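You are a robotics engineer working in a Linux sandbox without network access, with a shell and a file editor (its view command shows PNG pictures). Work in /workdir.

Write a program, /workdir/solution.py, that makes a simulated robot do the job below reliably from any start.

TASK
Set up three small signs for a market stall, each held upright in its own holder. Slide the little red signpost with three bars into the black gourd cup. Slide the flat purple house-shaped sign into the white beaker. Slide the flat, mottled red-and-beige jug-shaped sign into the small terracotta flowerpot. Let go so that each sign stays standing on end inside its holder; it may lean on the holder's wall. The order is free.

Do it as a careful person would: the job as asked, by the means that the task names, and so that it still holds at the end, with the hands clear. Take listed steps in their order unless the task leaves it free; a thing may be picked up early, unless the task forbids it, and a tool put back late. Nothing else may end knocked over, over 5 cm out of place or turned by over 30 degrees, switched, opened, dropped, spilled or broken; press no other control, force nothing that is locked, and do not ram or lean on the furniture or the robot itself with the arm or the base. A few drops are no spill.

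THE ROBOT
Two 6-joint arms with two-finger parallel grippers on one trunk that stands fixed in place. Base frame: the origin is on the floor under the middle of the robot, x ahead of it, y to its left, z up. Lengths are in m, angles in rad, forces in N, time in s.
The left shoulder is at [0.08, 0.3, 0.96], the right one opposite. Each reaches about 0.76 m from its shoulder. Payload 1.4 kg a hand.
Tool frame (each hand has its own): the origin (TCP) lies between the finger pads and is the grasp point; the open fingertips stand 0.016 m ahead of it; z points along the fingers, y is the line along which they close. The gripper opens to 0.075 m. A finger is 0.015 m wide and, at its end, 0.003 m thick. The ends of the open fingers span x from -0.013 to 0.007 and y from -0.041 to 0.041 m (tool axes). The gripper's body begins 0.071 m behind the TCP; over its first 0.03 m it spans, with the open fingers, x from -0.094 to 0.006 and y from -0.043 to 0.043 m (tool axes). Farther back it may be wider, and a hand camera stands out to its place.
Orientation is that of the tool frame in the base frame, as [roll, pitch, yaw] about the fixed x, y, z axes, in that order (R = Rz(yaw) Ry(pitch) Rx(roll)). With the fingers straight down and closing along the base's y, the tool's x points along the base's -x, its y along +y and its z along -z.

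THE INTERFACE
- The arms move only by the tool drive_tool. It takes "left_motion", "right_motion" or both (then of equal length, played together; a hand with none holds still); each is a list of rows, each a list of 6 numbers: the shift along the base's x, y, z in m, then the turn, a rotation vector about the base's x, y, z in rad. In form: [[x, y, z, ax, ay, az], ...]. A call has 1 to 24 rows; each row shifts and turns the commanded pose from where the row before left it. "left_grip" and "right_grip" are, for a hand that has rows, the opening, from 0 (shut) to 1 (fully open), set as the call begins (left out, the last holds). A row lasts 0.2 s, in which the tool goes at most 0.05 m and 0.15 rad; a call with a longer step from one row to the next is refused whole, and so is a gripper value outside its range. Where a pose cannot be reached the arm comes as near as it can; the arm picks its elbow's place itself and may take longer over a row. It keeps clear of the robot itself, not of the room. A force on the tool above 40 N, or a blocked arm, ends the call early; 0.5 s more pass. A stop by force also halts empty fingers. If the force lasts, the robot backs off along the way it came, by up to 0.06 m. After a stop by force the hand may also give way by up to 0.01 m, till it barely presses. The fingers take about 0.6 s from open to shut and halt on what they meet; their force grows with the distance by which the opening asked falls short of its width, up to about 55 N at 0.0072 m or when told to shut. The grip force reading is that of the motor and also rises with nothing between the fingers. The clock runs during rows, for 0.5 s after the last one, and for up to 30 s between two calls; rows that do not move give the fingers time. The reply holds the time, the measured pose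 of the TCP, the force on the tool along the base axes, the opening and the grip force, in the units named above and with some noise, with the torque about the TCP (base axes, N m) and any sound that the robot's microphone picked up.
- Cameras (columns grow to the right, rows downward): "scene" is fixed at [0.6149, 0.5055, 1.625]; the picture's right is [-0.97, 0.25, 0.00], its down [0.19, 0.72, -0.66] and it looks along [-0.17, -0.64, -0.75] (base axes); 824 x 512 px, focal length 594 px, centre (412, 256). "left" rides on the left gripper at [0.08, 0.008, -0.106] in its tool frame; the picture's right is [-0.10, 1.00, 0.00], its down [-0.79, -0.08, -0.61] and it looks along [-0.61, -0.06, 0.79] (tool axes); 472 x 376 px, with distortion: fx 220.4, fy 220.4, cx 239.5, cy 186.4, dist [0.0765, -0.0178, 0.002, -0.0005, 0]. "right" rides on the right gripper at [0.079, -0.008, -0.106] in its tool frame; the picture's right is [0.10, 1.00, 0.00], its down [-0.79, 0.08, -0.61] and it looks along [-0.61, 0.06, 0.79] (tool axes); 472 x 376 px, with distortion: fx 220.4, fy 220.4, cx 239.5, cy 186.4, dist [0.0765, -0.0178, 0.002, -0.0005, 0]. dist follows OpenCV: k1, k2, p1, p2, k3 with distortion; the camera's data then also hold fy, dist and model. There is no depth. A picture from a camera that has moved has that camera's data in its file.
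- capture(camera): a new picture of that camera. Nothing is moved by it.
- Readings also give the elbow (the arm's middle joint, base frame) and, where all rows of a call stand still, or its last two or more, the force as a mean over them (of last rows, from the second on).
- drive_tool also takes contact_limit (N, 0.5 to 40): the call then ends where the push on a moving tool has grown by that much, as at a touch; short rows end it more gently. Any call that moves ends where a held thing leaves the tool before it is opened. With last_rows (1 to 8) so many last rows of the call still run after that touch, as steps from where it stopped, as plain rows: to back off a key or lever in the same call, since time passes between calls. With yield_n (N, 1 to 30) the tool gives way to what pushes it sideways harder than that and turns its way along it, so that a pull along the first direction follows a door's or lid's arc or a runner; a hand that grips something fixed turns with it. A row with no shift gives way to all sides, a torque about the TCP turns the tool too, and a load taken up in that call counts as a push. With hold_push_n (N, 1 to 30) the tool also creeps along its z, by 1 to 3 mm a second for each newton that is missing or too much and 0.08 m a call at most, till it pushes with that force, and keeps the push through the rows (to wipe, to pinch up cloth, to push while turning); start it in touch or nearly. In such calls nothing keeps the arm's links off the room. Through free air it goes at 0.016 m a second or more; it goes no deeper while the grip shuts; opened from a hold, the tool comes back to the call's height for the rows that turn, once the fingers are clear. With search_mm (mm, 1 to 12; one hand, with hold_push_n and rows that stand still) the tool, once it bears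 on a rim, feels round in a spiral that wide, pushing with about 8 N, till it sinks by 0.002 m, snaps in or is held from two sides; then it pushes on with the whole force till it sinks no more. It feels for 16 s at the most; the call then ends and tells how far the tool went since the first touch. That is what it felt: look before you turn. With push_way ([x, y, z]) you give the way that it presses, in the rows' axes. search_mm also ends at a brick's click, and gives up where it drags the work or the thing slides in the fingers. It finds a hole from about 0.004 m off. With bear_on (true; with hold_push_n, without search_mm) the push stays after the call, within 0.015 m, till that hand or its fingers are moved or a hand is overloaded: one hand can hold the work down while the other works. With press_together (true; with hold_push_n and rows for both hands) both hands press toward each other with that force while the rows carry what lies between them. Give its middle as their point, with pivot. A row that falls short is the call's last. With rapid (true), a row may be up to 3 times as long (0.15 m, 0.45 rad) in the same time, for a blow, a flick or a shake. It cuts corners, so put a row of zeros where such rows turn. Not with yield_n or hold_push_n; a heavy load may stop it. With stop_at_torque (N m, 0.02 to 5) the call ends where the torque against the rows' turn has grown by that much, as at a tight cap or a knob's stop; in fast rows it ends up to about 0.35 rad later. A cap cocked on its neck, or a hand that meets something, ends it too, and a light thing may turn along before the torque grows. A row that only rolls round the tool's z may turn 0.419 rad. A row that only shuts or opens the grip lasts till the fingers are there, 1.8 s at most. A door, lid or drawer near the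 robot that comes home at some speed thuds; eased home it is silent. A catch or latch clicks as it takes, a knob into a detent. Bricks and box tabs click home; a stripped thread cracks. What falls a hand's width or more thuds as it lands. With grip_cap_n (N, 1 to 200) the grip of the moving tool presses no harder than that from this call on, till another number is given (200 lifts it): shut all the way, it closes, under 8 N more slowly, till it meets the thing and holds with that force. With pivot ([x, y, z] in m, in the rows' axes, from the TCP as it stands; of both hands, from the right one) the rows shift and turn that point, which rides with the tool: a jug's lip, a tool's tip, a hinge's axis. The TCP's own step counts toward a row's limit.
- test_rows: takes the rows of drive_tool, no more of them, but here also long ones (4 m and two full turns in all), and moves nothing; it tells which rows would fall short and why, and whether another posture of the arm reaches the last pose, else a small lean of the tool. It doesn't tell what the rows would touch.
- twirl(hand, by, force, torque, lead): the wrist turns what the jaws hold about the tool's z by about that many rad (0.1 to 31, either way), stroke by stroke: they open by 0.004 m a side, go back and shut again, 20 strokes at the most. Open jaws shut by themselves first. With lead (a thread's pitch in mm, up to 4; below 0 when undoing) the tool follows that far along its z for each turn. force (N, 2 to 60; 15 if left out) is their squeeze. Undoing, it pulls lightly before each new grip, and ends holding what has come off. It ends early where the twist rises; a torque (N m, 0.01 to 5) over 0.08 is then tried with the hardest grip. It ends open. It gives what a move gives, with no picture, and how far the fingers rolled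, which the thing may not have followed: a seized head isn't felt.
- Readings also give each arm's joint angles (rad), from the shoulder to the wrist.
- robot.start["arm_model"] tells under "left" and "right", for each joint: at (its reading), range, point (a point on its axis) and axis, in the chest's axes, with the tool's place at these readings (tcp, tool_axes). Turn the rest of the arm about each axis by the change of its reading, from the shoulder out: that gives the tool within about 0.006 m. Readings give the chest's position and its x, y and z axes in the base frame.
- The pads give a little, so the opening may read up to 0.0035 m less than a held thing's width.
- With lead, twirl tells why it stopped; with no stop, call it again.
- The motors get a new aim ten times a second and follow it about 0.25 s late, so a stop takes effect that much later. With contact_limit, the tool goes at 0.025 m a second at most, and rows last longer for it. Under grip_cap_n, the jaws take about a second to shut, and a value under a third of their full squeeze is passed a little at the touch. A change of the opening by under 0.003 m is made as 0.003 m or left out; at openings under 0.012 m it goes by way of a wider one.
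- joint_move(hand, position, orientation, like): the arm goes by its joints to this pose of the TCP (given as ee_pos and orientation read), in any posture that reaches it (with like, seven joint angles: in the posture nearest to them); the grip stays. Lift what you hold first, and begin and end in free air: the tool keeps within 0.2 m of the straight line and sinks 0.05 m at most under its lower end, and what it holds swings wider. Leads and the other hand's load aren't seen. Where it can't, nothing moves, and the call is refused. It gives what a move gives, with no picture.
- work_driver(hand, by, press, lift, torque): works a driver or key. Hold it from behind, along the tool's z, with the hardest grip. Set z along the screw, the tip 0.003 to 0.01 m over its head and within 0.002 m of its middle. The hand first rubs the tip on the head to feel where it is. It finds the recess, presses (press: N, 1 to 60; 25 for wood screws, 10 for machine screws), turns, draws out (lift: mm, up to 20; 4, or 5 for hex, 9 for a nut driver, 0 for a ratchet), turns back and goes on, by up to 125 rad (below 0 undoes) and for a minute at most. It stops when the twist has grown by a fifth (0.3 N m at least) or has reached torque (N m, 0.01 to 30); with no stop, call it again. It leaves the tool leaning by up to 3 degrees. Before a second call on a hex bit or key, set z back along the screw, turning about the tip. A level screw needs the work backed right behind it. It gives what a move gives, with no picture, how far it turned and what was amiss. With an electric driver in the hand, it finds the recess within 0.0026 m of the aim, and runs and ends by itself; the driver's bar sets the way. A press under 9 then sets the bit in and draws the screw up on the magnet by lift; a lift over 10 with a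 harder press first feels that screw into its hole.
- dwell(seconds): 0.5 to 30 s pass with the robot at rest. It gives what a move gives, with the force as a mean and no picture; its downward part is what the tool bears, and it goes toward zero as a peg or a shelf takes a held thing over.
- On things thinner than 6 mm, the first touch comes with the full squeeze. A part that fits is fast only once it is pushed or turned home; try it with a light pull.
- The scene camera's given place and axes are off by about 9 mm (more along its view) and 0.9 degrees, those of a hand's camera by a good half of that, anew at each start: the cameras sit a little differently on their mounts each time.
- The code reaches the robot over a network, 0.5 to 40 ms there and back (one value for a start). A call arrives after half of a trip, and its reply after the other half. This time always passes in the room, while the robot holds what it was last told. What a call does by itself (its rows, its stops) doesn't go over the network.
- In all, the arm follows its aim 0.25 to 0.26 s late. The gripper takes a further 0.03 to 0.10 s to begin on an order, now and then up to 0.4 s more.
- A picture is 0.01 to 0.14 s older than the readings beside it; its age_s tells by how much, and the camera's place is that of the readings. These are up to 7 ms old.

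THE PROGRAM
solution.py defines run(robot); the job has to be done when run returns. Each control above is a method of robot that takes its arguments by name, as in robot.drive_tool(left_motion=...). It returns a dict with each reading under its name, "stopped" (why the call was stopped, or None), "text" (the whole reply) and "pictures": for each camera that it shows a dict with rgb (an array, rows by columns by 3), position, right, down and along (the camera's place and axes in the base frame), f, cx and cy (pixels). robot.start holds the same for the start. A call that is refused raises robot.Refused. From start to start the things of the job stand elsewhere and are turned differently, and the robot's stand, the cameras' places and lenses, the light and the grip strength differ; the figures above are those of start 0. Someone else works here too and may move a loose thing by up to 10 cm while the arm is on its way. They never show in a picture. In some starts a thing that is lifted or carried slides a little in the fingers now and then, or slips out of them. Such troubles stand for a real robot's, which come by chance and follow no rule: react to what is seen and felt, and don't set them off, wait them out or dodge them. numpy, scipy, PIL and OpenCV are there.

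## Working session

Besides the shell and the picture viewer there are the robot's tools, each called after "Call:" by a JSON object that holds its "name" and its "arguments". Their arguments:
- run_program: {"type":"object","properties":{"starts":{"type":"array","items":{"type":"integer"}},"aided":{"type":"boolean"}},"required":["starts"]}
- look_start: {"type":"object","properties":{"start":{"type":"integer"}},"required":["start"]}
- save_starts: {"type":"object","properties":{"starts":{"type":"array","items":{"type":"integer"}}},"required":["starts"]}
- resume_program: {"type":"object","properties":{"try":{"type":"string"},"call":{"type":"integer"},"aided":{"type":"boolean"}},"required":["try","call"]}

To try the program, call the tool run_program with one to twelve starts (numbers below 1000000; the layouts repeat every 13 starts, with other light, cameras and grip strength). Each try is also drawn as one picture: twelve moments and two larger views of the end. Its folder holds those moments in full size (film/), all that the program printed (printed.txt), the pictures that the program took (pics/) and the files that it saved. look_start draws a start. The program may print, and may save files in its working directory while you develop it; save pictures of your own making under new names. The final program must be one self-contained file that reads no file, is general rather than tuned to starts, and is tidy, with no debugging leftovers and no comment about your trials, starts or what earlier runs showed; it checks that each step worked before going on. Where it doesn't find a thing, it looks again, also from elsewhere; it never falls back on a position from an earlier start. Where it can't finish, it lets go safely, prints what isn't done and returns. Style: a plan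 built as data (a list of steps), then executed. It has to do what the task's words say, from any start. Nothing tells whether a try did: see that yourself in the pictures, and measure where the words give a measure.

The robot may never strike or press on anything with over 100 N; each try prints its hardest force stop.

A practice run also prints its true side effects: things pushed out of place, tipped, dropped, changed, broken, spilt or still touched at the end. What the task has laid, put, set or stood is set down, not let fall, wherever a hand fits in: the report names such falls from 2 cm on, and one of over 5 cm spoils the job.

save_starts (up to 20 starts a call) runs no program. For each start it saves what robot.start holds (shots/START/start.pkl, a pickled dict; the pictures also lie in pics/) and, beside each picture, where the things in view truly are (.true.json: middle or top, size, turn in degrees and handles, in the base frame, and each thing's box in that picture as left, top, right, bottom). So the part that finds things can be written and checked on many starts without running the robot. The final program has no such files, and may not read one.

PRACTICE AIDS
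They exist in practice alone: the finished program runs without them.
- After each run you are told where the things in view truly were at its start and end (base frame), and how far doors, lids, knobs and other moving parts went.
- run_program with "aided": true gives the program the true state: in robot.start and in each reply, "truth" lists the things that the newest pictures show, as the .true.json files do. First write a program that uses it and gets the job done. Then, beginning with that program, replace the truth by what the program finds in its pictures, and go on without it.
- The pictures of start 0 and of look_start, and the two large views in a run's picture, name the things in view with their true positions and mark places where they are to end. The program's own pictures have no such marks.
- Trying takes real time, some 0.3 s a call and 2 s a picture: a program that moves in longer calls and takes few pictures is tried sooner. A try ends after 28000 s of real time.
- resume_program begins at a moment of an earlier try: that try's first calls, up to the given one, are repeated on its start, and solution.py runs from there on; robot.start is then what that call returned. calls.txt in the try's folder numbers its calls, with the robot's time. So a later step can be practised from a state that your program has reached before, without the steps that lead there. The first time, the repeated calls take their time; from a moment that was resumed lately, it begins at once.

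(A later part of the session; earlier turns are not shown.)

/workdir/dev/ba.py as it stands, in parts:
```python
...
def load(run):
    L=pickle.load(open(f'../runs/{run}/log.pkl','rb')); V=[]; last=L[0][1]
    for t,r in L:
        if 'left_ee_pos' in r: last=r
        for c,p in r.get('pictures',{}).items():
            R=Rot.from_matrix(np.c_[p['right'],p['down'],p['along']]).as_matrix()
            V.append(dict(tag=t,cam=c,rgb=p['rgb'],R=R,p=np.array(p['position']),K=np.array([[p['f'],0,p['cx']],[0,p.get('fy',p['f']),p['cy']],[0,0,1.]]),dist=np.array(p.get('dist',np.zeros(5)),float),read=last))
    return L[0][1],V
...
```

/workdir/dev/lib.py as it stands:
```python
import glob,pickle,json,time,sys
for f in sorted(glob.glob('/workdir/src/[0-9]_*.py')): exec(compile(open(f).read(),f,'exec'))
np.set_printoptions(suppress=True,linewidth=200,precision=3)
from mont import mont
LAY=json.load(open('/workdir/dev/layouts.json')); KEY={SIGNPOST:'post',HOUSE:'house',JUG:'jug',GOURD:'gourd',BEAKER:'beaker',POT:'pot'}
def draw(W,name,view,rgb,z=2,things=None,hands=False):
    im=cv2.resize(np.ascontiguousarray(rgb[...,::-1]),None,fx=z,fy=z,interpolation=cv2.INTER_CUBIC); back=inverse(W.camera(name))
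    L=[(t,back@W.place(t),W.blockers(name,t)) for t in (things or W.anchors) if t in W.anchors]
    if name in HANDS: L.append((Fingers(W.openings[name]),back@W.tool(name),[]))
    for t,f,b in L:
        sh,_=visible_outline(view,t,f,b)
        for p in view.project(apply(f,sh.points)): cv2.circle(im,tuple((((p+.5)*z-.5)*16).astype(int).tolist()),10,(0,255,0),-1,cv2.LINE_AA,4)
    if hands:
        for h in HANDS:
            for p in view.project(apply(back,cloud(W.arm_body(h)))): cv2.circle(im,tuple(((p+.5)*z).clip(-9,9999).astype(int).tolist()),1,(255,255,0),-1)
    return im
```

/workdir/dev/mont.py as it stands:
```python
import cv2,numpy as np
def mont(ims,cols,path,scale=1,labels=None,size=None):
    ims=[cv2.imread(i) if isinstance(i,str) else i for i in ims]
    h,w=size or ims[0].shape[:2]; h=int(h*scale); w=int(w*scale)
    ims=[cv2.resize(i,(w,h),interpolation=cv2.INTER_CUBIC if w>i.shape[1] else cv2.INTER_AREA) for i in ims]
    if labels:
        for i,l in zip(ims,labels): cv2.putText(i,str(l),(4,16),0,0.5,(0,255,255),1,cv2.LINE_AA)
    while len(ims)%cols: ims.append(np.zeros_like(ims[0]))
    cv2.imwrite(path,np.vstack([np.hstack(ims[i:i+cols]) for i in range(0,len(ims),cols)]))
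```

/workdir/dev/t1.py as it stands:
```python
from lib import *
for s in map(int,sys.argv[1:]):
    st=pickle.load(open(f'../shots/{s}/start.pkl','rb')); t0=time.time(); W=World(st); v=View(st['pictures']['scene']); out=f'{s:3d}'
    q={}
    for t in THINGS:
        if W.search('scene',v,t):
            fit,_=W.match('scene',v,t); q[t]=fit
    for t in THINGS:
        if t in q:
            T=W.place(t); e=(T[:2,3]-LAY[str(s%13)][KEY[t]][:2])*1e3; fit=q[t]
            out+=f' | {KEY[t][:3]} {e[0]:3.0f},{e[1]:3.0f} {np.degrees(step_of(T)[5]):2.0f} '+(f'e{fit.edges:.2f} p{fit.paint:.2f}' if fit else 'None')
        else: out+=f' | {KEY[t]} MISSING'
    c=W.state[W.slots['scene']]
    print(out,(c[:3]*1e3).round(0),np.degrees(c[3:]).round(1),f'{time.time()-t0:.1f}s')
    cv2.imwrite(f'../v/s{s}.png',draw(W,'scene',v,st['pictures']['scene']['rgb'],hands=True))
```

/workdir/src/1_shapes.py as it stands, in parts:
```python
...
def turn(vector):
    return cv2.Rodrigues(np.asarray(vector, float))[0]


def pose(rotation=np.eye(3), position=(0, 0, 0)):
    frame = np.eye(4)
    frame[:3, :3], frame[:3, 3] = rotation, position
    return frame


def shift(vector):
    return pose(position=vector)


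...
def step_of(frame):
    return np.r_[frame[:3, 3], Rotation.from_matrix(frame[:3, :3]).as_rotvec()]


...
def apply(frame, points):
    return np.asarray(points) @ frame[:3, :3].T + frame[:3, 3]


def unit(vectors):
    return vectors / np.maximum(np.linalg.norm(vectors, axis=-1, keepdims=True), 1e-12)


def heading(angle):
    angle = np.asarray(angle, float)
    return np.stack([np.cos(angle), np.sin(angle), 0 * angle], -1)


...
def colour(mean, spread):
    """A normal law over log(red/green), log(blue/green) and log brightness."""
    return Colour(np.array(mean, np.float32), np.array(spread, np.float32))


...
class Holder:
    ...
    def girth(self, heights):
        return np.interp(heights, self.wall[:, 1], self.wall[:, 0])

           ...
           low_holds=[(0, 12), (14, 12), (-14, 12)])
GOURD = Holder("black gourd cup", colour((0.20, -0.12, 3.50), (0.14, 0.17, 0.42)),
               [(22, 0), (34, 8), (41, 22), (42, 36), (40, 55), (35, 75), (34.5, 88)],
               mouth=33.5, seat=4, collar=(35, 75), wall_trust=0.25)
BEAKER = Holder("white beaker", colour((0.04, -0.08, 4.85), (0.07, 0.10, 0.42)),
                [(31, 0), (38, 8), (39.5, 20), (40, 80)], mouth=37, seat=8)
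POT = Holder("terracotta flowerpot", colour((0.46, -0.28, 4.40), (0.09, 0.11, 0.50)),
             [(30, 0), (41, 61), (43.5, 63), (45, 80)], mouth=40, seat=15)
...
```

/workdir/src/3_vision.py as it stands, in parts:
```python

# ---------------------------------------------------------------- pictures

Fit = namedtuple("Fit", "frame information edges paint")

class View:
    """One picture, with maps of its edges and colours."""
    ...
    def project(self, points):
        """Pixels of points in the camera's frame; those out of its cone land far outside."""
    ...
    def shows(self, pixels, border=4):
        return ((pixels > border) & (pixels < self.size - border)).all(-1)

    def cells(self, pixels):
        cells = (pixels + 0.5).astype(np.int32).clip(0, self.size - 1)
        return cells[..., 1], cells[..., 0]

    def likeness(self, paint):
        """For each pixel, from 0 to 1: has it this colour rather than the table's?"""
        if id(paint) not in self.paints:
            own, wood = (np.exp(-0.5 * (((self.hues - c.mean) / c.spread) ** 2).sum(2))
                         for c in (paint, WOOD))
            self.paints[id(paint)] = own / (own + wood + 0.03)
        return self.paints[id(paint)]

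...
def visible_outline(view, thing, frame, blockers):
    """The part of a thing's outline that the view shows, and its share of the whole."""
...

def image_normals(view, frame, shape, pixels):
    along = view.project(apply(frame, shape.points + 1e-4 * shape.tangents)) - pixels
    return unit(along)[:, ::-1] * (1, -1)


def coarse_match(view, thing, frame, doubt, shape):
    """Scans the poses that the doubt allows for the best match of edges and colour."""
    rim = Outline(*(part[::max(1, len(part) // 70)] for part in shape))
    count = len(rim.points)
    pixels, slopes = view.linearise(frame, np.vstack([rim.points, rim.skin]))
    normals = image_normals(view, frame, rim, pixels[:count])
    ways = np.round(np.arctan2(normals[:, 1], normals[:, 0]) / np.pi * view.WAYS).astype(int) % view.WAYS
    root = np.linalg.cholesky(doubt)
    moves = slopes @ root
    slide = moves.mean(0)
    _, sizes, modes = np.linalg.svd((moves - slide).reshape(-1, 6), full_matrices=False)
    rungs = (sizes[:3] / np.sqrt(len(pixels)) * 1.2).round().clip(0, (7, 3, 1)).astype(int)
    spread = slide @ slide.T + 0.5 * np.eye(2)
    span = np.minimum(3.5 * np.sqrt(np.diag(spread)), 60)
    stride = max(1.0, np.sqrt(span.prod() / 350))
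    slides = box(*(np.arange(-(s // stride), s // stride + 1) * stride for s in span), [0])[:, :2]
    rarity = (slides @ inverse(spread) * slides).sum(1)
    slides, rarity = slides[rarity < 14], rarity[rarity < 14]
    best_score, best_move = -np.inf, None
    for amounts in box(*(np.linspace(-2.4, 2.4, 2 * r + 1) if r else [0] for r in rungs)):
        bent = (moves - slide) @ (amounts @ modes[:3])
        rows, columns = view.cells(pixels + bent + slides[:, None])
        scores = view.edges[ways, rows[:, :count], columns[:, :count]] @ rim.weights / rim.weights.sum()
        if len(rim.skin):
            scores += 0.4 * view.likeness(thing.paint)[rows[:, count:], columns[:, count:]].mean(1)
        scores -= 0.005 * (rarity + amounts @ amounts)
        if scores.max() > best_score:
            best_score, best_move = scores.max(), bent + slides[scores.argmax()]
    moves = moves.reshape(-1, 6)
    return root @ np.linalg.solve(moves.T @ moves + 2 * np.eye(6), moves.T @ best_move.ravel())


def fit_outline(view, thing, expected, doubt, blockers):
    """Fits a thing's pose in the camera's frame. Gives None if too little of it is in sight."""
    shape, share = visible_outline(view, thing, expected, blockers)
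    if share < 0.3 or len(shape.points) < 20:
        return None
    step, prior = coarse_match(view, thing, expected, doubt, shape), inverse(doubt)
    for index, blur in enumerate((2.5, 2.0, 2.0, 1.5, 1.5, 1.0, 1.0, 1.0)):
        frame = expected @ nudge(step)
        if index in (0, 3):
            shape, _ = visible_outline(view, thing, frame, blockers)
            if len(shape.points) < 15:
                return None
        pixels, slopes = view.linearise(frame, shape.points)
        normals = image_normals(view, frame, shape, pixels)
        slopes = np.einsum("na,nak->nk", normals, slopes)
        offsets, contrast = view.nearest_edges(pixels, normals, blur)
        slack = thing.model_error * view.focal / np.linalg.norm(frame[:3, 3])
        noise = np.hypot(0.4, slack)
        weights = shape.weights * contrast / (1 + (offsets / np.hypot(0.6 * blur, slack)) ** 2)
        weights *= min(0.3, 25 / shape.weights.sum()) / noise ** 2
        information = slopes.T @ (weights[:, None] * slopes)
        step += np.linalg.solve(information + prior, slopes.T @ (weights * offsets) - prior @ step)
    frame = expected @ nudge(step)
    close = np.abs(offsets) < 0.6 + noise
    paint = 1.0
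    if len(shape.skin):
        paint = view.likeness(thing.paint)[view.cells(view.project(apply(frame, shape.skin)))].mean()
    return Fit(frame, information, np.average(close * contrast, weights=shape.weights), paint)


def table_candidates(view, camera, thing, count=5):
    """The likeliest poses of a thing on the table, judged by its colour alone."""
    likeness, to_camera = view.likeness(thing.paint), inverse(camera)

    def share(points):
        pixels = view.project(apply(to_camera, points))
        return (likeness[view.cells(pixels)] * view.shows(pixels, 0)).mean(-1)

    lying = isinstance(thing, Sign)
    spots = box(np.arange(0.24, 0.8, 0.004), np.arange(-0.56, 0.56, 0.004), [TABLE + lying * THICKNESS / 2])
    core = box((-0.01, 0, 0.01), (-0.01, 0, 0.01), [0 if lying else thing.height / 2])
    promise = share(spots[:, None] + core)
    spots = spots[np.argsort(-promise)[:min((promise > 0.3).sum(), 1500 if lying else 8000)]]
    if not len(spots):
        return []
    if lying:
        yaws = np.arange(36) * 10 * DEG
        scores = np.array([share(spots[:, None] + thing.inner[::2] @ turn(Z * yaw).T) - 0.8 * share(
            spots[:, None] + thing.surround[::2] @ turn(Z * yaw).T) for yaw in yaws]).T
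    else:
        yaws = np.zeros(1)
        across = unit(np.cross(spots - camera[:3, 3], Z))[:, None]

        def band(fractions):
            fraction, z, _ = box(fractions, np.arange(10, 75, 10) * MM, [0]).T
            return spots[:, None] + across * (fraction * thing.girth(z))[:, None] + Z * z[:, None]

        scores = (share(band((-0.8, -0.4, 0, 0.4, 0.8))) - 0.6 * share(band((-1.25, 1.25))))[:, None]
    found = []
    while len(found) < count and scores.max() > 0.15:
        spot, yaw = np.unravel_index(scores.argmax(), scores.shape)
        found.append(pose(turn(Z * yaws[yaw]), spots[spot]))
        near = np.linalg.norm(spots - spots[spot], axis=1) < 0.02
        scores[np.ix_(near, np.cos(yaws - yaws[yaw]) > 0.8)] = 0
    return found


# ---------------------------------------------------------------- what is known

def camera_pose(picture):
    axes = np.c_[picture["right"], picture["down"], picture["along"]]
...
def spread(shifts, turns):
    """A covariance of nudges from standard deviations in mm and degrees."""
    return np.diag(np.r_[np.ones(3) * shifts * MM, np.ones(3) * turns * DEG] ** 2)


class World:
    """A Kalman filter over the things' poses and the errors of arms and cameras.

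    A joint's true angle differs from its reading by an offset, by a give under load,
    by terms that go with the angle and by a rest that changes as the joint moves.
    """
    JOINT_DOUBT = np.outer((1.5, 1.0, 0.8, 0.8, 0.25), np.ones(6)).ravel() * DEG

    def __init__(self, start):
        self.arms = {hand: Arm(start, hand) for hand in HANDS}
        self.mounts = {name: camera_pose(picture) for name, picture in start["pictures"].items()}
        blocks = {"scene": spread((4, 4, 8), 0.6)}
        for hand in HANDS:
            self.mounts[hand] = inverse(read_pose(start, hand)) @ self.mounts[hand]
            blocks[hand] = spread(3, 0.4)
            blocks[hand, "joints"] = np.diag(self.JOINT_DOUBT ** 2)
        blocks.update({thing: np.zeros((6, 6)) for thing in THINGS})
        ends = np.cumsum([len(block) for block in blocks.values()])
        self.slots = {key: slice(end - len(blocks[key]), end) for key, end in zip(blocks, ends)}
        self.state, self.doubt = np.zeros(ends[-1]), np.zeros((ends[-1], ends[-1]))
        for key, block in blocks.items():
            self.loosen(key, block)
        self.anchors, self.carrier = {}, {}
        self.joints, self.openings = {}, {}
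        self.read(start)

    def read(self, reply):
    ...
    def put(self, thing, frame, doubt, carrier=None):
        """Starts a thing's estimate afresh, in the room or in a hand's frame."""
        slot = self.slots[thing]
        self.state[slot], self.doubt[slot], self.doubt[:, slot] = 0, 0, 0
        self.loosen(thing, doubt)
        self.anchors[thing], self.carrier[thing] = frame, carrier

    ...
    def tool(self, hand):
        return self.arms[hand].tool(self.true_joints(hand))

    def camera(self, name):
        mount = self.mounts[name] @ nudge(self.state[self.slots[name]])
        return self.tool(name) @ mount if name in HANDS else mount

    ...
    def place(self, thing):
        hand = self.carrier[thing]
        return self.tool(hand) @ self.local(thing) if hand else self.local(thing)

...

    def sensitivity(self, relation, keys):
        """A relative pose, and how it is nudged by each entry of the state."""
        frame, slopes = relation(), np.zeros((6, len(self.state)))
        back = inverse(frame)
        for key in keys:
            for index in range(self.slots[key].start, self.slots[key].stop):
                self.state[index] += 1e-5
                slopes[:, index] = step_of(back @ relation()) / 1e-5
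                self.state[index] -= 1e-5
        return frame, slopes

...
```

View /workdir/v/m.png

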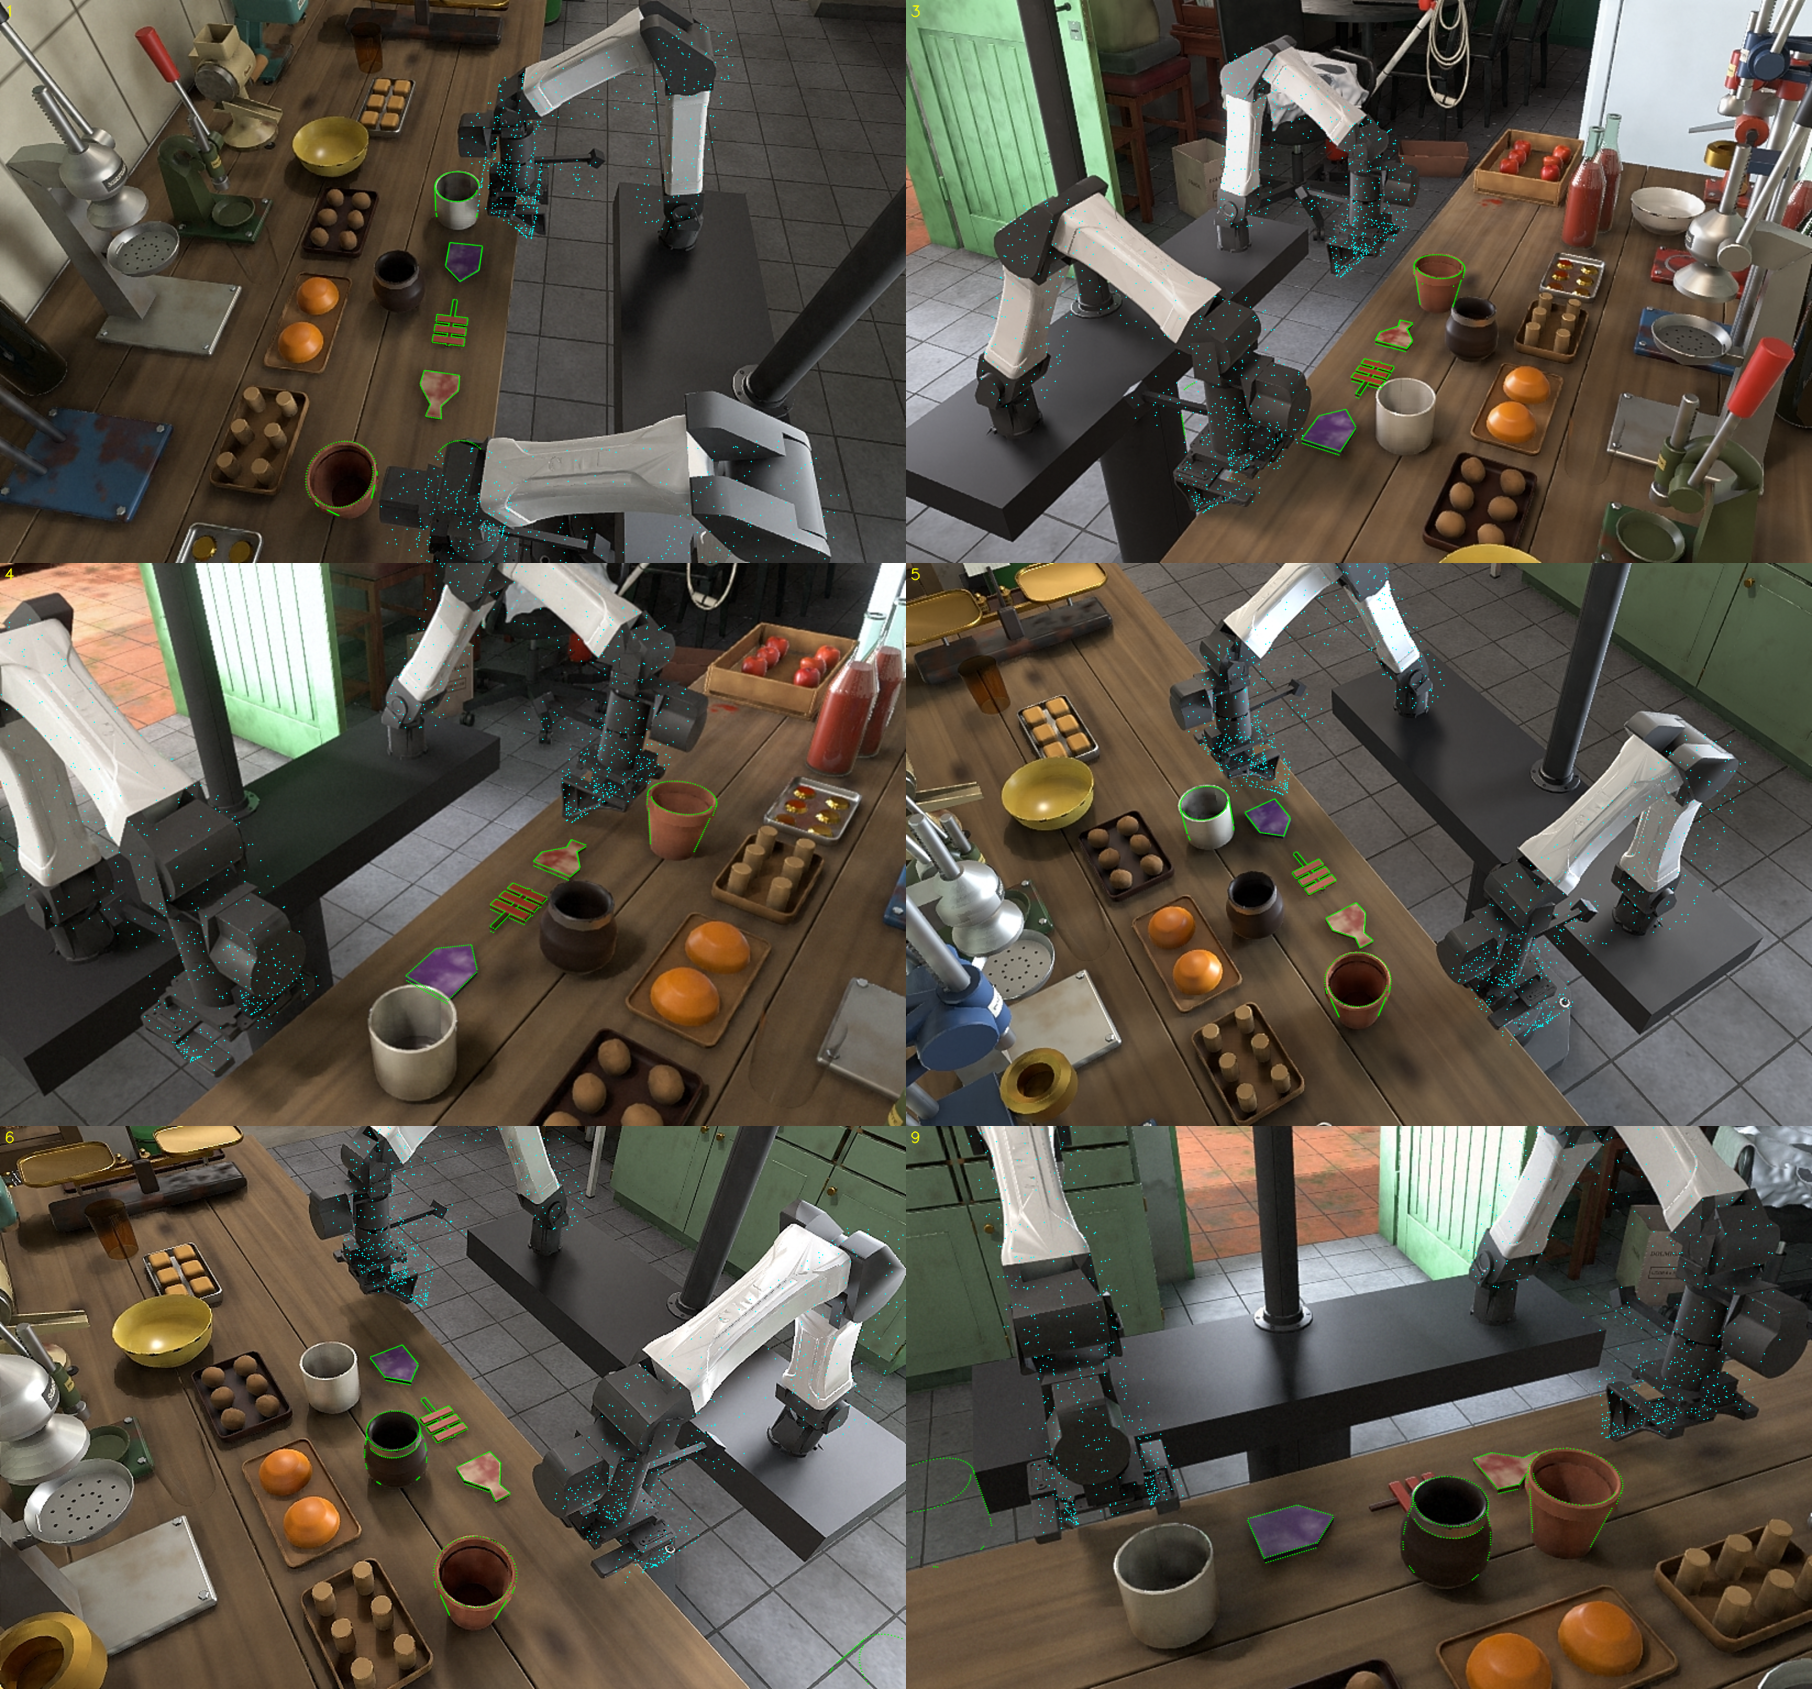

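```bash
cd /workdir; python3 - <<'E'
import re
p='src/3_vision.py'; s=open(p).read()
s=s.replace('Fit = namedtuple("Fit", "frame information edges paint")','Fit = namedtuple("Fit", "frame information pull edges paint")')
s=s.replace('''    def likeness(self, paint):''','''    def edge_strength(self, pixels, normals):
        ways = np.round(np.arctan2(normals[..., 1], normals[..., 0]) / np.pi * self.WAYS).astype(int)
        return self.edges[(ways % self.WAYS, *self.cells(pixels))]

    def likeness(self, paint):''')
s=s.replace('''            self.paints[id(paint)] = own / (own + wood + 0.03)''','''            self.paints[id(paint)] = own / (own + wood * (paint is not WOOD) + 0.03)''')
s=s.replace('''def image_normals(view, frame, shape, pixels):
    along = view.project(apply(frame, shape.points + 1e-4 * shape.tangents)) - pixels
    return unit(along)[:, ::-1] * (1, -1)
''','''def image_normals(view, frame, points, tangents):
    along = view.project(apply(frame, points + 1e-4 * tangents)) - view.project(apply(frame, points))
    return unit(along)[..., ::-1] * (1, -1)
''')
s=s.replace('''    normals = image_normals(view, frame, rim, pixels[:count])
    ways = np.round(np.arctan2(normals[:, 1], normals[:, 0]) / np.pi * view.WAYS).astype(int) % view.WAYS
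''','''    normals = image_normals(view, frame, rim.points, rim.tangents)
''')
s=s.replace('''        rows, columns = view.cells(pixels + bent + slides[:, None])
        scores = view.edges[ways, rows[:, :count], columns[:, :count]] @ rim.weights / rim.weights.sum()
        if len(rim.skin):
            scores += 0.4 * view.likeness(thing.paint)[rows[:, count:], columns[:, count:]].mean(1)
''','''        tried = pixels + bent + slides[:, None]
        scores = view.edge_strength(tried[:, :count], normals) @ rim.weights / rim.weights.sum()
        if len(rim.skin):
            scores += 0.4 * view.likeness(thing.paint)[view.cells(tried[:, count:])].mean(1)
''')
s=s.replace("normals = image_normals(view, frame, shape, pixels)","normals = image_normals(view, frame, shape.points, shape.tangents)")
s=s.replace("return Fit(frame, information, np.average(close * contrast, weights=shape.weights), paint)","return Fit(frame, information, prior @ step, np.average(close * contrast, weights=shape.weights), paint)")
a=s.index('def table_candidates'); b=s.index('# ---------------------------------------------------------------- what is known')
s=s[:a]+'''def table_candidates(view, camera, thing, count=5):
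    """The likeliest poses of a thing on the table, at a rough look."""
    to_camera = inverse(camera)

    def share(paint, points):
        pixels = view.project(apply(to_camera, points))
        return (view.likeness(paint)[view.cells(pixels)] * view.shows(pixels, 0)).mean(-1)

    lying = isinstance(thing, Sign)
    spots = box(np.arange(0.24, 0.8, 0.004), np.arange(-0.56, 0.56, 0.004),
                [TABLE + lying * THICKNESS / 2])[:, None]
    core = box((-0.01, 0, 0.01), (-0.01, 0, 0.01), [0 if lying else thing.height / 2])
    ring = heading(np.arange(24) * np.pi / 12)
    spots = spots[share(thing.paint, spots + core) > 0.25]
    spots = spots[share(WOOD, spots + 0.065 * ring) > 0.2]
    if not len(spots):
        return []
    if lying:
        spots = spots[np.argsort(-share(thing.paint, spots + core))[:1500]]
        yaws = np.arange(36) * 10 * DEG
        scores = np.transpose([share(thing.paint, spots + thing.inner[::2] @ turn(Z * yaw).T) - 0.8 * share(
            thing.paint, spots + thing.surround[::2] @ turn(Z * yaw).T) for yaw in yaws])
    else:
        yaws = np.zeros(1)
        fraction, z, _ = box((-0.8, -0.4, 0, 0.4, 0.8), np.arange(10, 75, 10) * MM, [0]).T
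        across = unit(np.cross(spots - camera[:3, 3], Z))
        wall = spots + across * (fraction * thing.girth(z))[:, None] + Z * z[:, None]
        rim = spots + ring * (thing.radius + thing.mouth) / 2 + Z * thing.height
        edges = view.edge_strength(view.project(apply(to_camera, rim)),
                                   image_normals(view, to_camera, rim, np.cross(Z, ring)))
        scores = (edges.mean(1) + 0.5 * share(thing.paint, wall)
                  + 0.3 * share(WOOD, spots + 0.06 * ring) - 0.4)[:, None]
    found = []
    while len(found) < count and scores.max() > 0.15:
        spot, yaw = np.unravel_index(scores.argmax(), scores.shape)
        found.append(pose(turn(Z * yaws[yaw]), spots[spot, 0]))
        near = np.linalg.norm(spots[:, 0] - spots[spot, 0], axis=1) < 0.02
        scores[np.ix_(near, np.cos(yaws - yaws[yaw]) > 0.8)] = 0
    return found


'''+s[b:]
a=s.index('    def sensitivity(self')
s=s[:a]+'''    def expect(self, name, thing):
        """A thing's pose in a camera's frame, and how each entry of the state nudges it."""
        own, keys = isinstance(thing, Fingers), {name}
        if not own:
            keys |= {thing} | {(hand, "joints") for hand in HANDS
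                               if (hand == name) != (hand == self.carrier[thing])}

        def relation():
            return inverse(self.camera(name)) @ (self.tool(name) if own else self.place(thing))

        frame, slopes = relation(), np.zeros((6, len(self.state)))
        back = inverse(frame)
        for key in keys:
            for index in range(self.slots[key].start, self.slots[key].stop):
                self.state[index] += 1e-5
                slopes[:, index] = step_of(back @ relation()) / 1e-5
                self.state[index] -= 1e-5
        return frame, slopes

    def match(self, name, view, thing):
        expected, slopes = self.expect(name, thing)
        doubt = slopes @ self.doubt @ slopes.T + picture_doubt(view, expected)
        return fit_outline(view, thing, expected, doubt,
                           [] if isinstance(thing, Fingers) else self.blockers(name, thing))

    def absorb(self, name, view, thing, fit):
        change = np.zeros(len(self.state))
        for _ in range(2):
            expected, slopes = self.expect(name, thing)
            doubt = slopes @ self.doubt @ slopes.T + picture_doubt(view, expected)
            gain = self.doubt @ slopes.T @ inverse(np.eye(6) + fit.information @ doubt)
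            surprise = slopes @ change - step_of(inverse(fit.frame) @ expected)
            self.state -= change
            change = gain @ (fit.information @ surprise + fit.pull)
            self.state += change
        self.doubt -= gain @ fit.information @ slopes @ self.doubt
        self.doubt = (self.doubt + self.doubt.T) / 2

    def track(self, name, view, thing):
        """True if the thing shows where it is expected, False if not, None if it is hidden."""
        fit = self.match(name, view, thing)
        if fit is None:
            return None
        if fit.edges < 0.45 or fit.paint < 0.35:
            return False
        self.absorb(name, view, thing, fit)
        return True

    def search(self, name, view, thing):
        """Looks for a thing all over the table."""
        lying = isinstance(thing, Sign)
        rough = spread((6, 6, 4), (1, 1, 8 * lying + 0.1))
        best_merit, best = 0.0, None
        blockers, back = self.blockers(name, thing), inverse(self.camera(name))
        for frame in table_candidates(view, self.camera(name), thing):
            if all(np.linalg.norm((self.place(other) - frame)[:2, 3]) > 0.04
                   for other in self.anchors if other is not thing):
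                fit = fit_outline(view, thing, back @ frame, rough, blockers)
                if fit and fit.edges > 0.7 and fit.paint > 0.5 and fit.edges * fit.paint > best_merit:
                    best_merit, best = fit.edges * fit.paint, (frame, fit)
        if best:
            self.put(thing, best[0], spread((60, 60, 0.2), (0.2, 0.2, 30 * lying + 0.1)))
            self.absorb(name, view, thing, best[1])
        return best is not None
'''
s=s.replace('''class World:
''','''def picture_doubt(view, frame):
    """What no single picture can settle about a pose, since edges are found with some bias."""
    distance = np.linalg.norm(frame[:3, 3])
    pixel, sight = distance / view.focal, frame[:3, 3] @ frame[:3, :3] / distance
    share = 0.7 * pixel / 0.06
    doubt = spread(0.2 * pixel / MM, 1.5 * share / DEG)
    doubt[:3, :3] += np.outer(sight, sight) * (share * distance) ** 2
    return doubt


class World:
''')
open(p,'w').write(s)
E
cd dev; sed -i 's/fit,_=W.match/fit=W.match/' t1.py; python3 t1.py $(seq 0 19)
```

```text
  0 | gou -15, -3 -0 e0.98 p0.76 | bea -19, -3  0 e1.00 p0.82 | pot -15,  1  0 e0.89 p0.92 | pos -17, -0 -1 e0.96 p0.80 | hou -18, -2 -1 e0.98 p0.95 | jug -16,  0 -1 e1.00 p0.90 [0. 1. 2.] [-0.  0. -0.] 3.9s
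  1 | gou -24,  0  0 e0.98 p0.73 | bea -25, -0 -0 e0.96 p0.67 | pot MISSING | pos -24, -0  0 e0.95 p0.96 | hou -26,  1  1 e1.00 p0.93 | jug -22,  0 -1 e1.00 p0.84 [-0. -0. -2.] [ 0.2 -0.  -0. ] 3.1s
  2 | gou -22,  7  0 e0.98 p0.70 | bea -25, 10  0 e0.98 p0.64 | pot -22,  8  0 e0.93 p0.67 | pos -24,  8 -0 e0.95 p0.95 | hou -26,  9  1 e1.00 p0.90 | jug -23,  8 -1 e1.00 p0.88 [ 0.  0. -0.] [ 0.3  0.1 -0.1] 3.4s
  3 | gou -10, -8 -0 e0.97 p0.74 | beaker MISSING | pot  -8, -9  0 e0.96 p0.92 | pos  -7, -5  0 e0.96 p0.93 | hou -10, -3 -0 e0.99 p0.94 | jug -10, -3 -0 e0.96 p0.86 [-0. -0. -1.] [ 0.4  0.1 -0.1] 3.1s
  4 | gou  -4,  3 -0 e0.94 p0.74 | beaker MISSING | pot  -5,  5  0 e0.91 p0.91 | pos  -1, -1  2 e0.88 p0.85 | hou  -1, -1  1 e0.81 p0.93 | jug  -5,  3  0 e0.94 p0.75 [-0.  1.  3.] [ 0.  -0.1  0.2] 3.5s
  5 | gou   6, -7  0 e0.98 p0.60 | bea   8, -9 -0 e0.97 p0.64 | pot   4, -5  0 e0.92 p0.90 | pos   7, -8  1 e0.96 p0.91 | hou   7, -9  2 e1.00 p0.95 | jug   4, -7 -0 e1.00 p0.88 [-0.  1.  3.] [-0.1 -0.1  0.1] 3.1s
  6 | gou   6,-10 -0 e0.98 p0.68 | bea   5,-13 -0 e0.98 p0.58 | pot   6, -7  0 e0.95 p0.94 | pos   6,-10  0 e0.82 p0.80 | hou   4,-12  0 e0.99 p0.95 | jug   5, -8 -0 e1.00 p0.89 [-0.  0.  1.] [ 0.1  0.2 -0.2] 3.2s
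  7 | gou   0,-22 -0 e0.92 p0.78 | bea   3,-26  0 e0.92 p0.65 | pot   1,-18  0 e0.94 p0.88 | pos   1,-22  0 e0.92 p0.83 | hou   1,-25  0 e0.98 p0.95 | jug   0,-19  0 e0.93 p0.87 [0. 1. 2.] [ 0.1  0.  -0. ] 3.3s
  8 | gou -14,-11  0 e0.90 p0.72 | bea -13, -8  0 e0.97 p0.55 | pot -13, -8  0 e0.91 p0.94 | pos -16,-12  0 e0.97 p0.95 | hou -18,-13  1 e1.00 p0.94 | jug -17, -9 -0 e1.00 p0.90 [0. 1. 2.] [ 0.2 -0.   0. ] 3.4s
  9 | gou  -2,  5  0 e0.92 p0.76 | beaker MISSING | pot   3,  4  0 e0.91 p0.78 | post MISSING | hou  -5,  2 -1 e1.00 p0.94 | jug  -2,  7 -1 e0.99 p0.89 [-0. -1. -1.] [ 0.3  0.1 -0.2] 3.3s
 10 | gou -10,-12  0 e0.98 p0.82 | bea -13,-12  0 e0.99 p0.76 | pot  -8, -6  0 e0.94 p0.75 | pos -11,-11  0 e0.97 p0.95 | hou -13,-14 -0 e0.97 p0.94 | jug -10, -8 -1 e1.00 p0.83 [-0.  1.  2.] [ 0.   0.  -0.1] 3.2s
 11 | gou -11, -7 -0 e0.95 p0.64 | beaker MISSING | pot  -8, -9 -0 e0.95 p0.82 | pos  -8, -8 -0 e0.96 p0.96 | hou -12, -8 -0 e1.00 p0.94 | jug  -8, -8 -1 e1.00 p0.88 [-0. -1. -7.] [ 0.4  0.  -0. ] 3.1s
 12 | gou   1, -8 -0 e0.95 p0.74 | bea   0, -9 -0 e0.98 p0.71 | pot   1, -4  0 e0.93 p0.81 | pos   0, -6  1 e0.98 p0.96 | hou  -1, -7  1 e1.00 p0.89 | jug   1, -5 -0 e1.00 p0.91 [-0.  0.  1.] [ 0.   0.2 -0.2] 3.6s
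 13 | gou   4,-21 -0 e0.93 p0.74 | bea   1,-28  0 e0.84 p0.61 | pot   4,-16  0 e0.93 p0.89 | pos   2,-21 -1 e0.94 p0.77 | hou   0,-27 -1 e0.97 p0.95 | jug   2,-17 -1 e1.00 p0.87 [-0.  1.  1.] [ 0.2  0.4 -0.4] 3.2s
 14 | gou  -4,-10  0 e0.95 p0.66 | bea  -7,-10 -0 e0.94 p0.76 | pot  -2, -3  0 e0.90 p0.94 | pos  -5, -9 -0 e0.99 p0.83 | hou  -7,-11  1 e1.00 p0.96 | jug  -4, -7 -1 e1.00 p0.86 [0. 1. 1.] [ 0.2  0.2 -0.2] 3.3s
 15 | gou  11,-21 -0 e0.95 p0.83 | bea  14,-21  0 e0.99 p0.86 | pot   8,-20  0 e0.93 p0.93 | pos  12,-26  1 e0.94 p0.92 | hou  12,-28  1 e0.96 p0.95 | jug   8,-23  1 e0.98 p0.90 [-0.  1.  2.] [ 0.3  0.  -0. ] 3.7s
 16 | gou  -9,-10 -0 e0.97 p0.72 | beaker MISSING | pot  -8,-10  0 e0.91 p0.89 | pos -10,-13 -1 e0.96 p0.83 | hou -13,-15 -1 e0.99 p0.95 | jug -10,-11 -1 e1.00 p0.87 [ 0. -1. -4.] [ 0.7 -0.2  0.2] 3.3s
 17 | gou  -9,-18  0 e0.98 p0.80 | bea  -4,-18 -0 e0.99 p0.55 | pot -15,-22 -0 e0.95 p0.92 | pos  -8,-21  1 e0.96 p0.93 | hou  -7,-19  1 e0.99 p0.94 | jug -13,-21  1 e0.94 p0.78 [-0.  0.  1.] [ 0.5  0.1 -0.1] 3.2s
 18 | gou   3,  1 -0 e0.95 p0.84 | bea   2,  1  0 e0.99 p0.86 | pot   1,  2 -0 e0.97 p0.90 | pos   1, -1  0 e0.86 p0.76 | hou   0, -4 -0 e1.00 p0.93 | jug  -0,  0 -0 e1.00 p0.85 [0. 1. 3.] [ 0.1 -0.2  0.2] 3.2s
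 19 | gou  -7, 13  0 e0.94 p0.68 | beaker MISSING | pot  -6, 11  0 e0.94 p0.79 | pos  -6,  9  0 e0.98 p0.89 | hou  -8,  9  0 e0.99 p0.95 | jug  -9, 14  0 e1.00 p0.80 [0. 0. 2.] [ 0.3 -0.2  0.2] 3.4s
```

```bash
cd /workdir/dev; sed -i 's/spread((4, 4, 8), 0.6)/spread((5, 5, 9), 0.8)/' ../src/3_vision.py; cat > t2.py <<'E'
from lib import *
# colour statistics of every thing, fitted from the true place
for s in map(int,sys.argv[1:]):
    st=pickle.load(open(f'../shots/{s}/start.pkl','rb')); W=World(st); v=View(st['pictures']['scene']); out=f'{s:3d}'
    for t in THINGS:
        p=LAY[str(s%13)][KEY[t]]; W.put(t,shift((p[0],p[1],TABLE+(THICKNESS/2 if isinstance(t,Sign) else 0))),spread(1,0.3))
    for t in (HOUSE,JUG,POT,SIGNPOST): W.track('scene',v,t)
    for t in (GOURD,BEAKER,POT):
        f=W.match('scene',v,t)
        if not f: out+=' | none'; continue
        sh,_=visible_outline(v,t,f.frame,W.blockers('scene',t)); h=v.hues[v.cells(v.project(apply(f.frame,sh.skin)))]
        out+=f' | e{f.edges:.2f} p{f.paint:.2f} {h.mean(0).round(2)} {h.std(0).round(2)}'
    P=box(np.arange(.42,.62,.01),np.arange(-.3,.3,.01),[TABLE]); h=v.hues[v.cells(v.project(apply(inverse(W.camera('scene')),P)))]
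    print(out,'wood',np.median(h,0).round(2))
E
python3 t2.py $(seq 0 19)
```

```text
  0 | e0.97 p0.73 [ 0.27 -0.2   3.86] [0.09 0.14 0.38] | e1.00 p0.82 [ 0.08 -0.12  4.75] [0.04 0.04 0.22] | e0.87 p0.92 [ 0.44 -0.25  4.64] [0.05 0.05 0.34] wood [ 0.22 -0.24  4.53]
  1 | e0.97 p0.73 [ 0.27 -0.27  3.45] [0.1  0.18 0.37] | e0.94 p0.66 [ 0.07 -0.13  4.55] [0.06 0.08 0.38] | e0.88 p0.94 [ 0.45 -0.3   4.15] [0.04 0.05 0.21] wood [ 0.22 -0.3   4.09]
  2 | e0.96 p0.71 [ 0.2  -0.17  3.79] [0.13 0.24 0.42] | e0.98 p0.64 [ 0.02 -0.03  4.83] [0.09 0.11 0.46] | e0.92 p0.67 [ 0.38 -0.2   4.52] [0.09 0.1  0.57] wood [ 0.15 -0.17  4.35]
  3 | e0.96 p0.75 [ 0.28 -0.25  3.63] [0.09 0.14 0.44] | e1.00 p0.47 [ 0.13 -0.18  4.66] [0.03 0.06 0.28] | e0.93 p0.92 [ 0.51 -0.33  4.19] [0.06 0.06 0.29] wood [ 0.23 -0.27  4.37]
  4 | e0.95 p0.73 [ 0.29 -0.32  3.46] [0.07 0.13 0.26] | e1.00 p0.29 [ 0.13 -0.24  4.52] [0.03 0.05 0.28] | e0.91 p0.91 [ 0.49 -0.36  4.25] [0.04 0.07 0.31] wood [ 0.22 -0.3   4.28]
  5 | e0.98 p0.60 [ 0.28 -0.31  3.63] [0.13 0.23 0.46] | e0.98 p0.63 [ 0.06 -0.11  4.74] [0.07 0.1  0.4 ] | e0.92 p0.90 [ 0.48 -0.33  4.02] [0.07 0.06 0.19] wood [ 0.19 -0.26  4.24]
  6 | e0.97 p0.68 [ 0.3  -0.32  3.57] [0.09 0.14 0.36] | e0.98 p0.58 [ 0.1  -0.16  4.76] [0.06 0.07 0.3 ] | e0.95 p0.94 [ 0.49 -0.34  4.22] [0.05 0.04 0.16] wood [ 0.2  -0.26  4.42]
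  7 | e0.92 p0.78 [ 0.24 -0.29  3.28] [0.12 0.16 0.28] | e0.92 p0.65 [ 0.06 -0.17  4.38] [0.04 0.05 0.23] | e0.93 p0.88 [ 0.42 -0.28  4.22] [0.06 0.07 0.36] wood [ 0.17 -0.26  4.06]
  8 | e0.90 p0.72 [ 0.32 -0.33  3.42] [0.09 0.15 0.25] | e0.97 p0.57 [ 0.1  -0.14  4.56] [0.05 0.07 0.27] | e0.89 p0.94 [ 0.47 -0.34  4.08] [0.04 0.04 0.16] wood [ 0.19 -0.23  4.41]
  9 | e0.96 p0.76 [ 0.33 -0.34  3.21] [0.05 0.09 0.18] | e0.92 p0.24 [ 0.12 -0.23  4.35] [0.03 0.04 0.19] | e0.89 p0.78 [ 0.52 -0.4   3.92] [0.05 0.08 0.23] wood [ 0.21 -0.29  4.18]
 10 | e0.99 p0.82 [ 0.18 -0.21  3.43] [0.11 0.16 0.38] | e0.98 p0.76 [ 0.01 -0.1   4.54] [0.06 0.07 0.3 ] | e0.94 p0.76 [ 0.37 -0.25  4.3 ] [0.06 0.07 0.47] wood [ 0.13 -0.24  4.22]
 11 | e0.91 p0.66 [ 0.32 -0.38  3.23] [0.08 0.14 0.22] | e1.00 p0.48 [ 0.08 -0.17  4.18] [0.05 0.07 0.26] | e0.94 p0.84 [ 0.46 -0.36  3.85] [0.07 0.06 0.12] wood [ 0.18 -0.27  4.08]
 12 | e0.96 p0.75 [ 0.3  -0.17  3.49] [0.13 0.21 0.42] | e0.98 p0.70 [ 0.08 -0.04  4.68] [0.05 0.09 0.42] | e0.93 p0.82 [ 0.46 -0.22  4.37] [0.09 0.1  0.59] wood [ 0.23 -0.18  3.9 ]
 13 | e0.92 p0.75 [ 0.27 -0.3   3.2 ] [0.09 0.14 0.3 ] | e0.83 p0.60 [ 0.05 -0.18  4.27] [0.05 0.04 0.19] | e0.92 p0.89 [ 0.42 -0.29  4.1 ] [0.06 0.06 0.27] wood [ 0.16 -0.25  4.29]
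 14 | e0.98 p0.66 [ 0.26 -0.22  3.88] [0.12 0.19 0.44] | e0.94 p0.76 [ 0.06 -0.08  4.94] [0.06 0.08 0.35] | e0.89 p0.95 [ 0.45 -0.27  4.4 ] [0.05 0.05 0.25] wood [ 0.21 -0.24  4.51]
 15 | e0.96 p0.84 [ 0.28 -0.22  3.58] [0.09 0.12 0.26] | e0.98 p0.86 [ 0.05 -0.12  4.67] [0.06 0.03 0.21] | e0.93 p0.93 [ 0.44 -0.23  4.52] [0.05 0.04 0.25] wood [ 0.2  -0.22  4.34]
 16 | e0.95 p0.73 [ 0.28 -0.32  3.25] [0.08 0.12 0.35] | e0.98 p0.44 [ 0.1  -0.21  4.46] [0.05 0.05 0.25] | e0.91 p0.89 [ 0.47 -0.38  4.02] [0.05 0.06 0.16] wood [ 0.21 -0.29  4.22]
 17 | e0.98 p0.80 [ 0.23 -0.26  3.53] [0.07 0.13 0.33] | e0.99 p0.56 [ 0.09 -0.2   4.5 ] [0.05 0.06 0.23] | e0.96 p0.91 [ 0.44 -0.31  4.26] [0.05 0.07 0.3 ] wood [ 0.18 -0.29  4.25]
 18 | e0.94 p0.85 [ 0.21 -0.2   3.46] [0.1  0.13 0.28] | e0.98 p0.85 [-0.   -0.1   4.49] [0.05 0.05 0.21] | e0.96 p0.91 [ 0.41 -0.26  4.2 ] [0.04 0.02 0.13] wood [ 0.17 -0.27  4.18]
 19 | e0.97 p0.71 [ 0.32 -0.36  3.33] [0.06 0.13 0.21] | e0.98 p0.18 [ 0.15 -0.25  4.29] [0.03 0.06 0.27] | e0.94 p0.79 [ 0.5  -0.39  4.04] [0.06 0.09 0.3 ] wood [ 0.21 -0.29  4.18]
```

```bash
cd /workdir/dev; python3 - <<'E'
p='../src/1_shapes.py'; s=open(p).read()
s=s.replace("colour((0.04, -0.08, 4.85), (0.07, 0.10, 0.42))","colour((0.07, -0.13, 4.65), (0.08, 0.12, 0.48))")
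s=s.replace("colour((0.20, -0.12, 3.50), (0.14, 0.17, 0.42))","colour((0.24, -0.21, 3.45), (0.15, 0.20, 0.45))")
s=s.replace("colour((0.46, -0.28, 4.40), (0.09, 0.11, 0.50))","colour((0.46, -0.30, 4.30), (0.10, 0.12, 0.50))")
open(p,'w').write(s)
p='../src/3_vision.py'; s=open(p).read()
s=s.replace("fit.edges > 0.7 and fit.paint > 0.5","fit.edges > 0.7 and fit.paint > 0.3 + 0.2 * lying")
s=s.replace("if fit.edges < 0.45 or fit.paint < 0.35:","if fit.edges < 0.45 or fit.paint < 0.25:")
s=s.replace("spots + core) > 0.25]","spots + core) > 0.2]")
open(p,'w').write(s)
E
python3 t1.py $(seq 0 19) | cut -c1-200
```

```text
  0 | gou -16, -6 -0 e0.98 p0.80 | bea -19, -3  0 e1.00 p0.88 | pot -15, -2  0 e0.90 p0.91 | pos -17, -4 -1 e0.98 p0.80 | hou -19, -6 -1 e0.98 p0.95 | jug -16, -3 -1 e1.00 p0.90 [0. 1. 3.] [ 0.2  0.  
  1 | gou -24, -2 -0 e0.98 p0.82 | bea -26, -3  0 e0.96 p0.76 | pot MISSING | pos -24, -2  0 e0.95 p0.96 | hou -26, -1  1 e1.00 p0.93 | jug -22, -2 -1 e1.00 p0.84 [ 0. -0. -2.] [0.2 0.  0. ] 2.9s
  2 | gou -22,  7  0 e0.98 p0.76 | bea -26,  9  0 e0.98 p0.63 | pot -23,  8 -0 e0.93 p0.68 | pos -24,  8 -0 e0.95 p0.95 | hou -26,  9  1 e1.00 p0.90 | jug -24,  8 -1 e1.00 p0.88 [-0.  0. -0.] [ 0.4  0
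  3 | gou  -9, -9 -0 e0.97 p0.81 | bea  -8, -4 -0 e1.00 p0.64 | pot  -8,-10  0 e0.96 p0.94 | pos  -7, -6  0 e0.96 p0.93 | hou  -9, -4 -0 e0.99 p0.94 | jug  -9, -4 -0 e0.97 p0.86 [-0.  0. -1.] [ 0.4  0
  4 | gou  -5, -1  0 e0.95 p0.86 | bea  -0, -3 -0 e0.99 p0.50 | pot  -6, -2  0 e0.92 p0.94 | pos  -2, -5  2 e0.88 p0.85 | hou  -2, -5 -0 e0.99 p0.93 | jug  -5, -2  0 e0.95 p0.75 [0. 3. 7.] [-0.  -0.3 
  5 | gou   7, -7  0 e0.98 p0.74 | bea   8, -9 -0 e0.97 p0.73 | pot   5, -5  0 e0.93 p0.92 | pos   8, -8  1 e0.95 p0.91 | hou   8, -9  2 e1.00 p0.95 | jug   5, -7 -0 e1.00 p0.88 [-0.  1.  3.] [-0.  -0
  6 | gou   5,-13 -0 e0.98 p0.81 | bea   6,-12  0 e0.99 p0.70 | pot   6,-10  0 e0.96 p0.95 | pos   6,-13  0 e0.82 p0.80 | hou   3,-16  0 e0.99 p0.95 | jug   4,-11 -0 e1.00 p0.88 [-0.  1.  2.] [ 0.2  0
  7 | gou   1,-20  0 e0.93 p0.89 | bea   4,-25 -0 e0.93 p0.83 | pot   1,-18  0 e0.95 p0.89 | pos   2,-22  0 e0.92 p0.83 | hou   1,-25  0 e0.98 p0.95 | jug   0,-19  0 e0.93 p0.87 [-0.  1.  3.] [ 0.2  0
  8 | gou -12, -8  0 e0.90 p0.87 | bea -13, -7  0 e0.97 p0.71 | pot -11, -6  0 e0.91 p0.95 | pos -12, -8  0 e0.97 p0.95 | hou -14, -9  1 e1.00 p0.94 | jug -14, -6 -0 e1.00 p0.90 [0. 1. 3.] [-0.  0. -0
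  9 | gou   6, -1  0 e0.93 p0.91 | bea   1, -2  0 e0.94 p0.52 | pot   8, -2 -0 e0.92 p0.85 | post MISSING | hou   4, -1 -1 e1.00 p0.94 | jug   7,  1 -0 e1.00 p0.89 [-0.  2.  3.] [-0.   0.1 -0.2] 3.1s
 10 | gou -11,-12  0 e0.98 p0.87 | bea -14,-13  0 e0.99 p0.83 | pot -10, -6  0 e0.93 p0.77 | pos -13,-11  0 e0.97 p0.95 | hou -14,-14 -0 e0.96 p0.94 | jug -11, -8 -1 e1.00 p0.83 [0. 1. 3.] [ 0.1  0.1 
 11 | gou -13, -6 -0 e0.95 p0.84 | bea -13, -7 -0 e1.00 p0.67 | pot  -9, -9  0 e0.95 p0.88 | pos -10, -7 -0 e0.96 p0.96 | hou -14, -7 -0 e1.00 p0.94 | jug -10, -7 -1 e1.00 p0.88 [ 0. -1. -6.] [ 0.5  0
 12 | gou  -0,-11 -0 e0.95 p0.82 | bea  -2,-11 -0 e0.98 p0.76 | pot  -0, -8  0 e0.93 p0.83 | pos  -2,-10  1 e0.98 p0.96 | hou  -3,-11  1 e1.00 p0.89 | jug  -1, -8 -0 e1.00 p0.91 [0. 1. 1.] [ 0.2  0.2 
 13 | gou   2,-20 -0 e0.92 p0.87 | bea  -1,-28  0 e0.84 p0.80 | pot   1,-16  0 e0.94 p0.90 | pos  -1,-21 -1 e0.94 p0.77 | hou  -2,-27 -1 e0.98 p0.95 | jug  -0,-17 -1 e1.00 p0.87 [-0.  1.  1.] [ 0.3  0
 14 | gou  -5, -9  0 e0.97 p0.72 | bea  -8,-10 -0 e0.94 p0.80 | pot  -3, -4  0 e0.89 p0.94 | pos  -6, -9 -0 e0.98 p0.83 | hou  -9,-10  1 e0.99 p0.96 | jug  -6, -6 -1 e1.00 p0.86 [0. 1. 2.] [ 0.2  0.3 
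 15 | gou  10,-22 -0 e0.95 p0.87 | bea  13,-23  0 e0.99 p0.90 | pot   8,-21 -0 e0.94 p0.92 | pos  11,-27  1 e0.94 p0.92 | hou  11,-30  1 e0.96 p0.95 | jug   8,-25  1 e0.98 p0.90 [-0.  1.  2.] [ 0.4  0
 16 | gou -10, -8 -0 e0.97 p0.86 | bea -12,-11 -0 e0.98 p0.62 | pot  -8, -9  0 e0.91 p0.93 | pos -10,-10 -1 e0.96 p0.83 | hou -13,-12 -1 e0.98 p0.95 | jug -10, -9 -1 e1.00 p0.87 [ 0. -1. -3.] [ 0.6 -0
 17 | gou  -9,-15  0 e0.98 p0.85 | bea  -4,-15  0 e0.99 p0.69 | pot -15,-19 -0 e0.98 p0.93 | pos  -8,-18  1 e0.95 p0.93 | hou  -7,-17  1 e1.00 p0.94 | jug -12,-18  1 e0.95 p0.78 [0. 1. 2.] [ 0.6  0.1 
 18 | gou   2,  1 -0 e0.94 p0.87 | bea   2,  1  0 e1.00 p0.88 | pot   1,  2 -0 e0.97 p0.91 | pos   1, -1  0 e0.86 p0.76 | hou   0, -3 -0 e1.00 p0.93 | jug  -0,  1 -0 e1.00 p0.85 [0. 1. 3.] [ 0.1 -0.2 
 19 | gou -12, 16  0 e0.95 p0.86 | bea  -9, 10  0 e0.97 p0.34 | pot -12, 15  0 e0.94 p0.84 | pos -12, 13  0 e0.97 p0.89 | hou -14, 13  0 e0.99 p0.95 | jug -15, 18  0 e1.00 p0.80 [-0.  2.  5.] [ 0.7 -0
```

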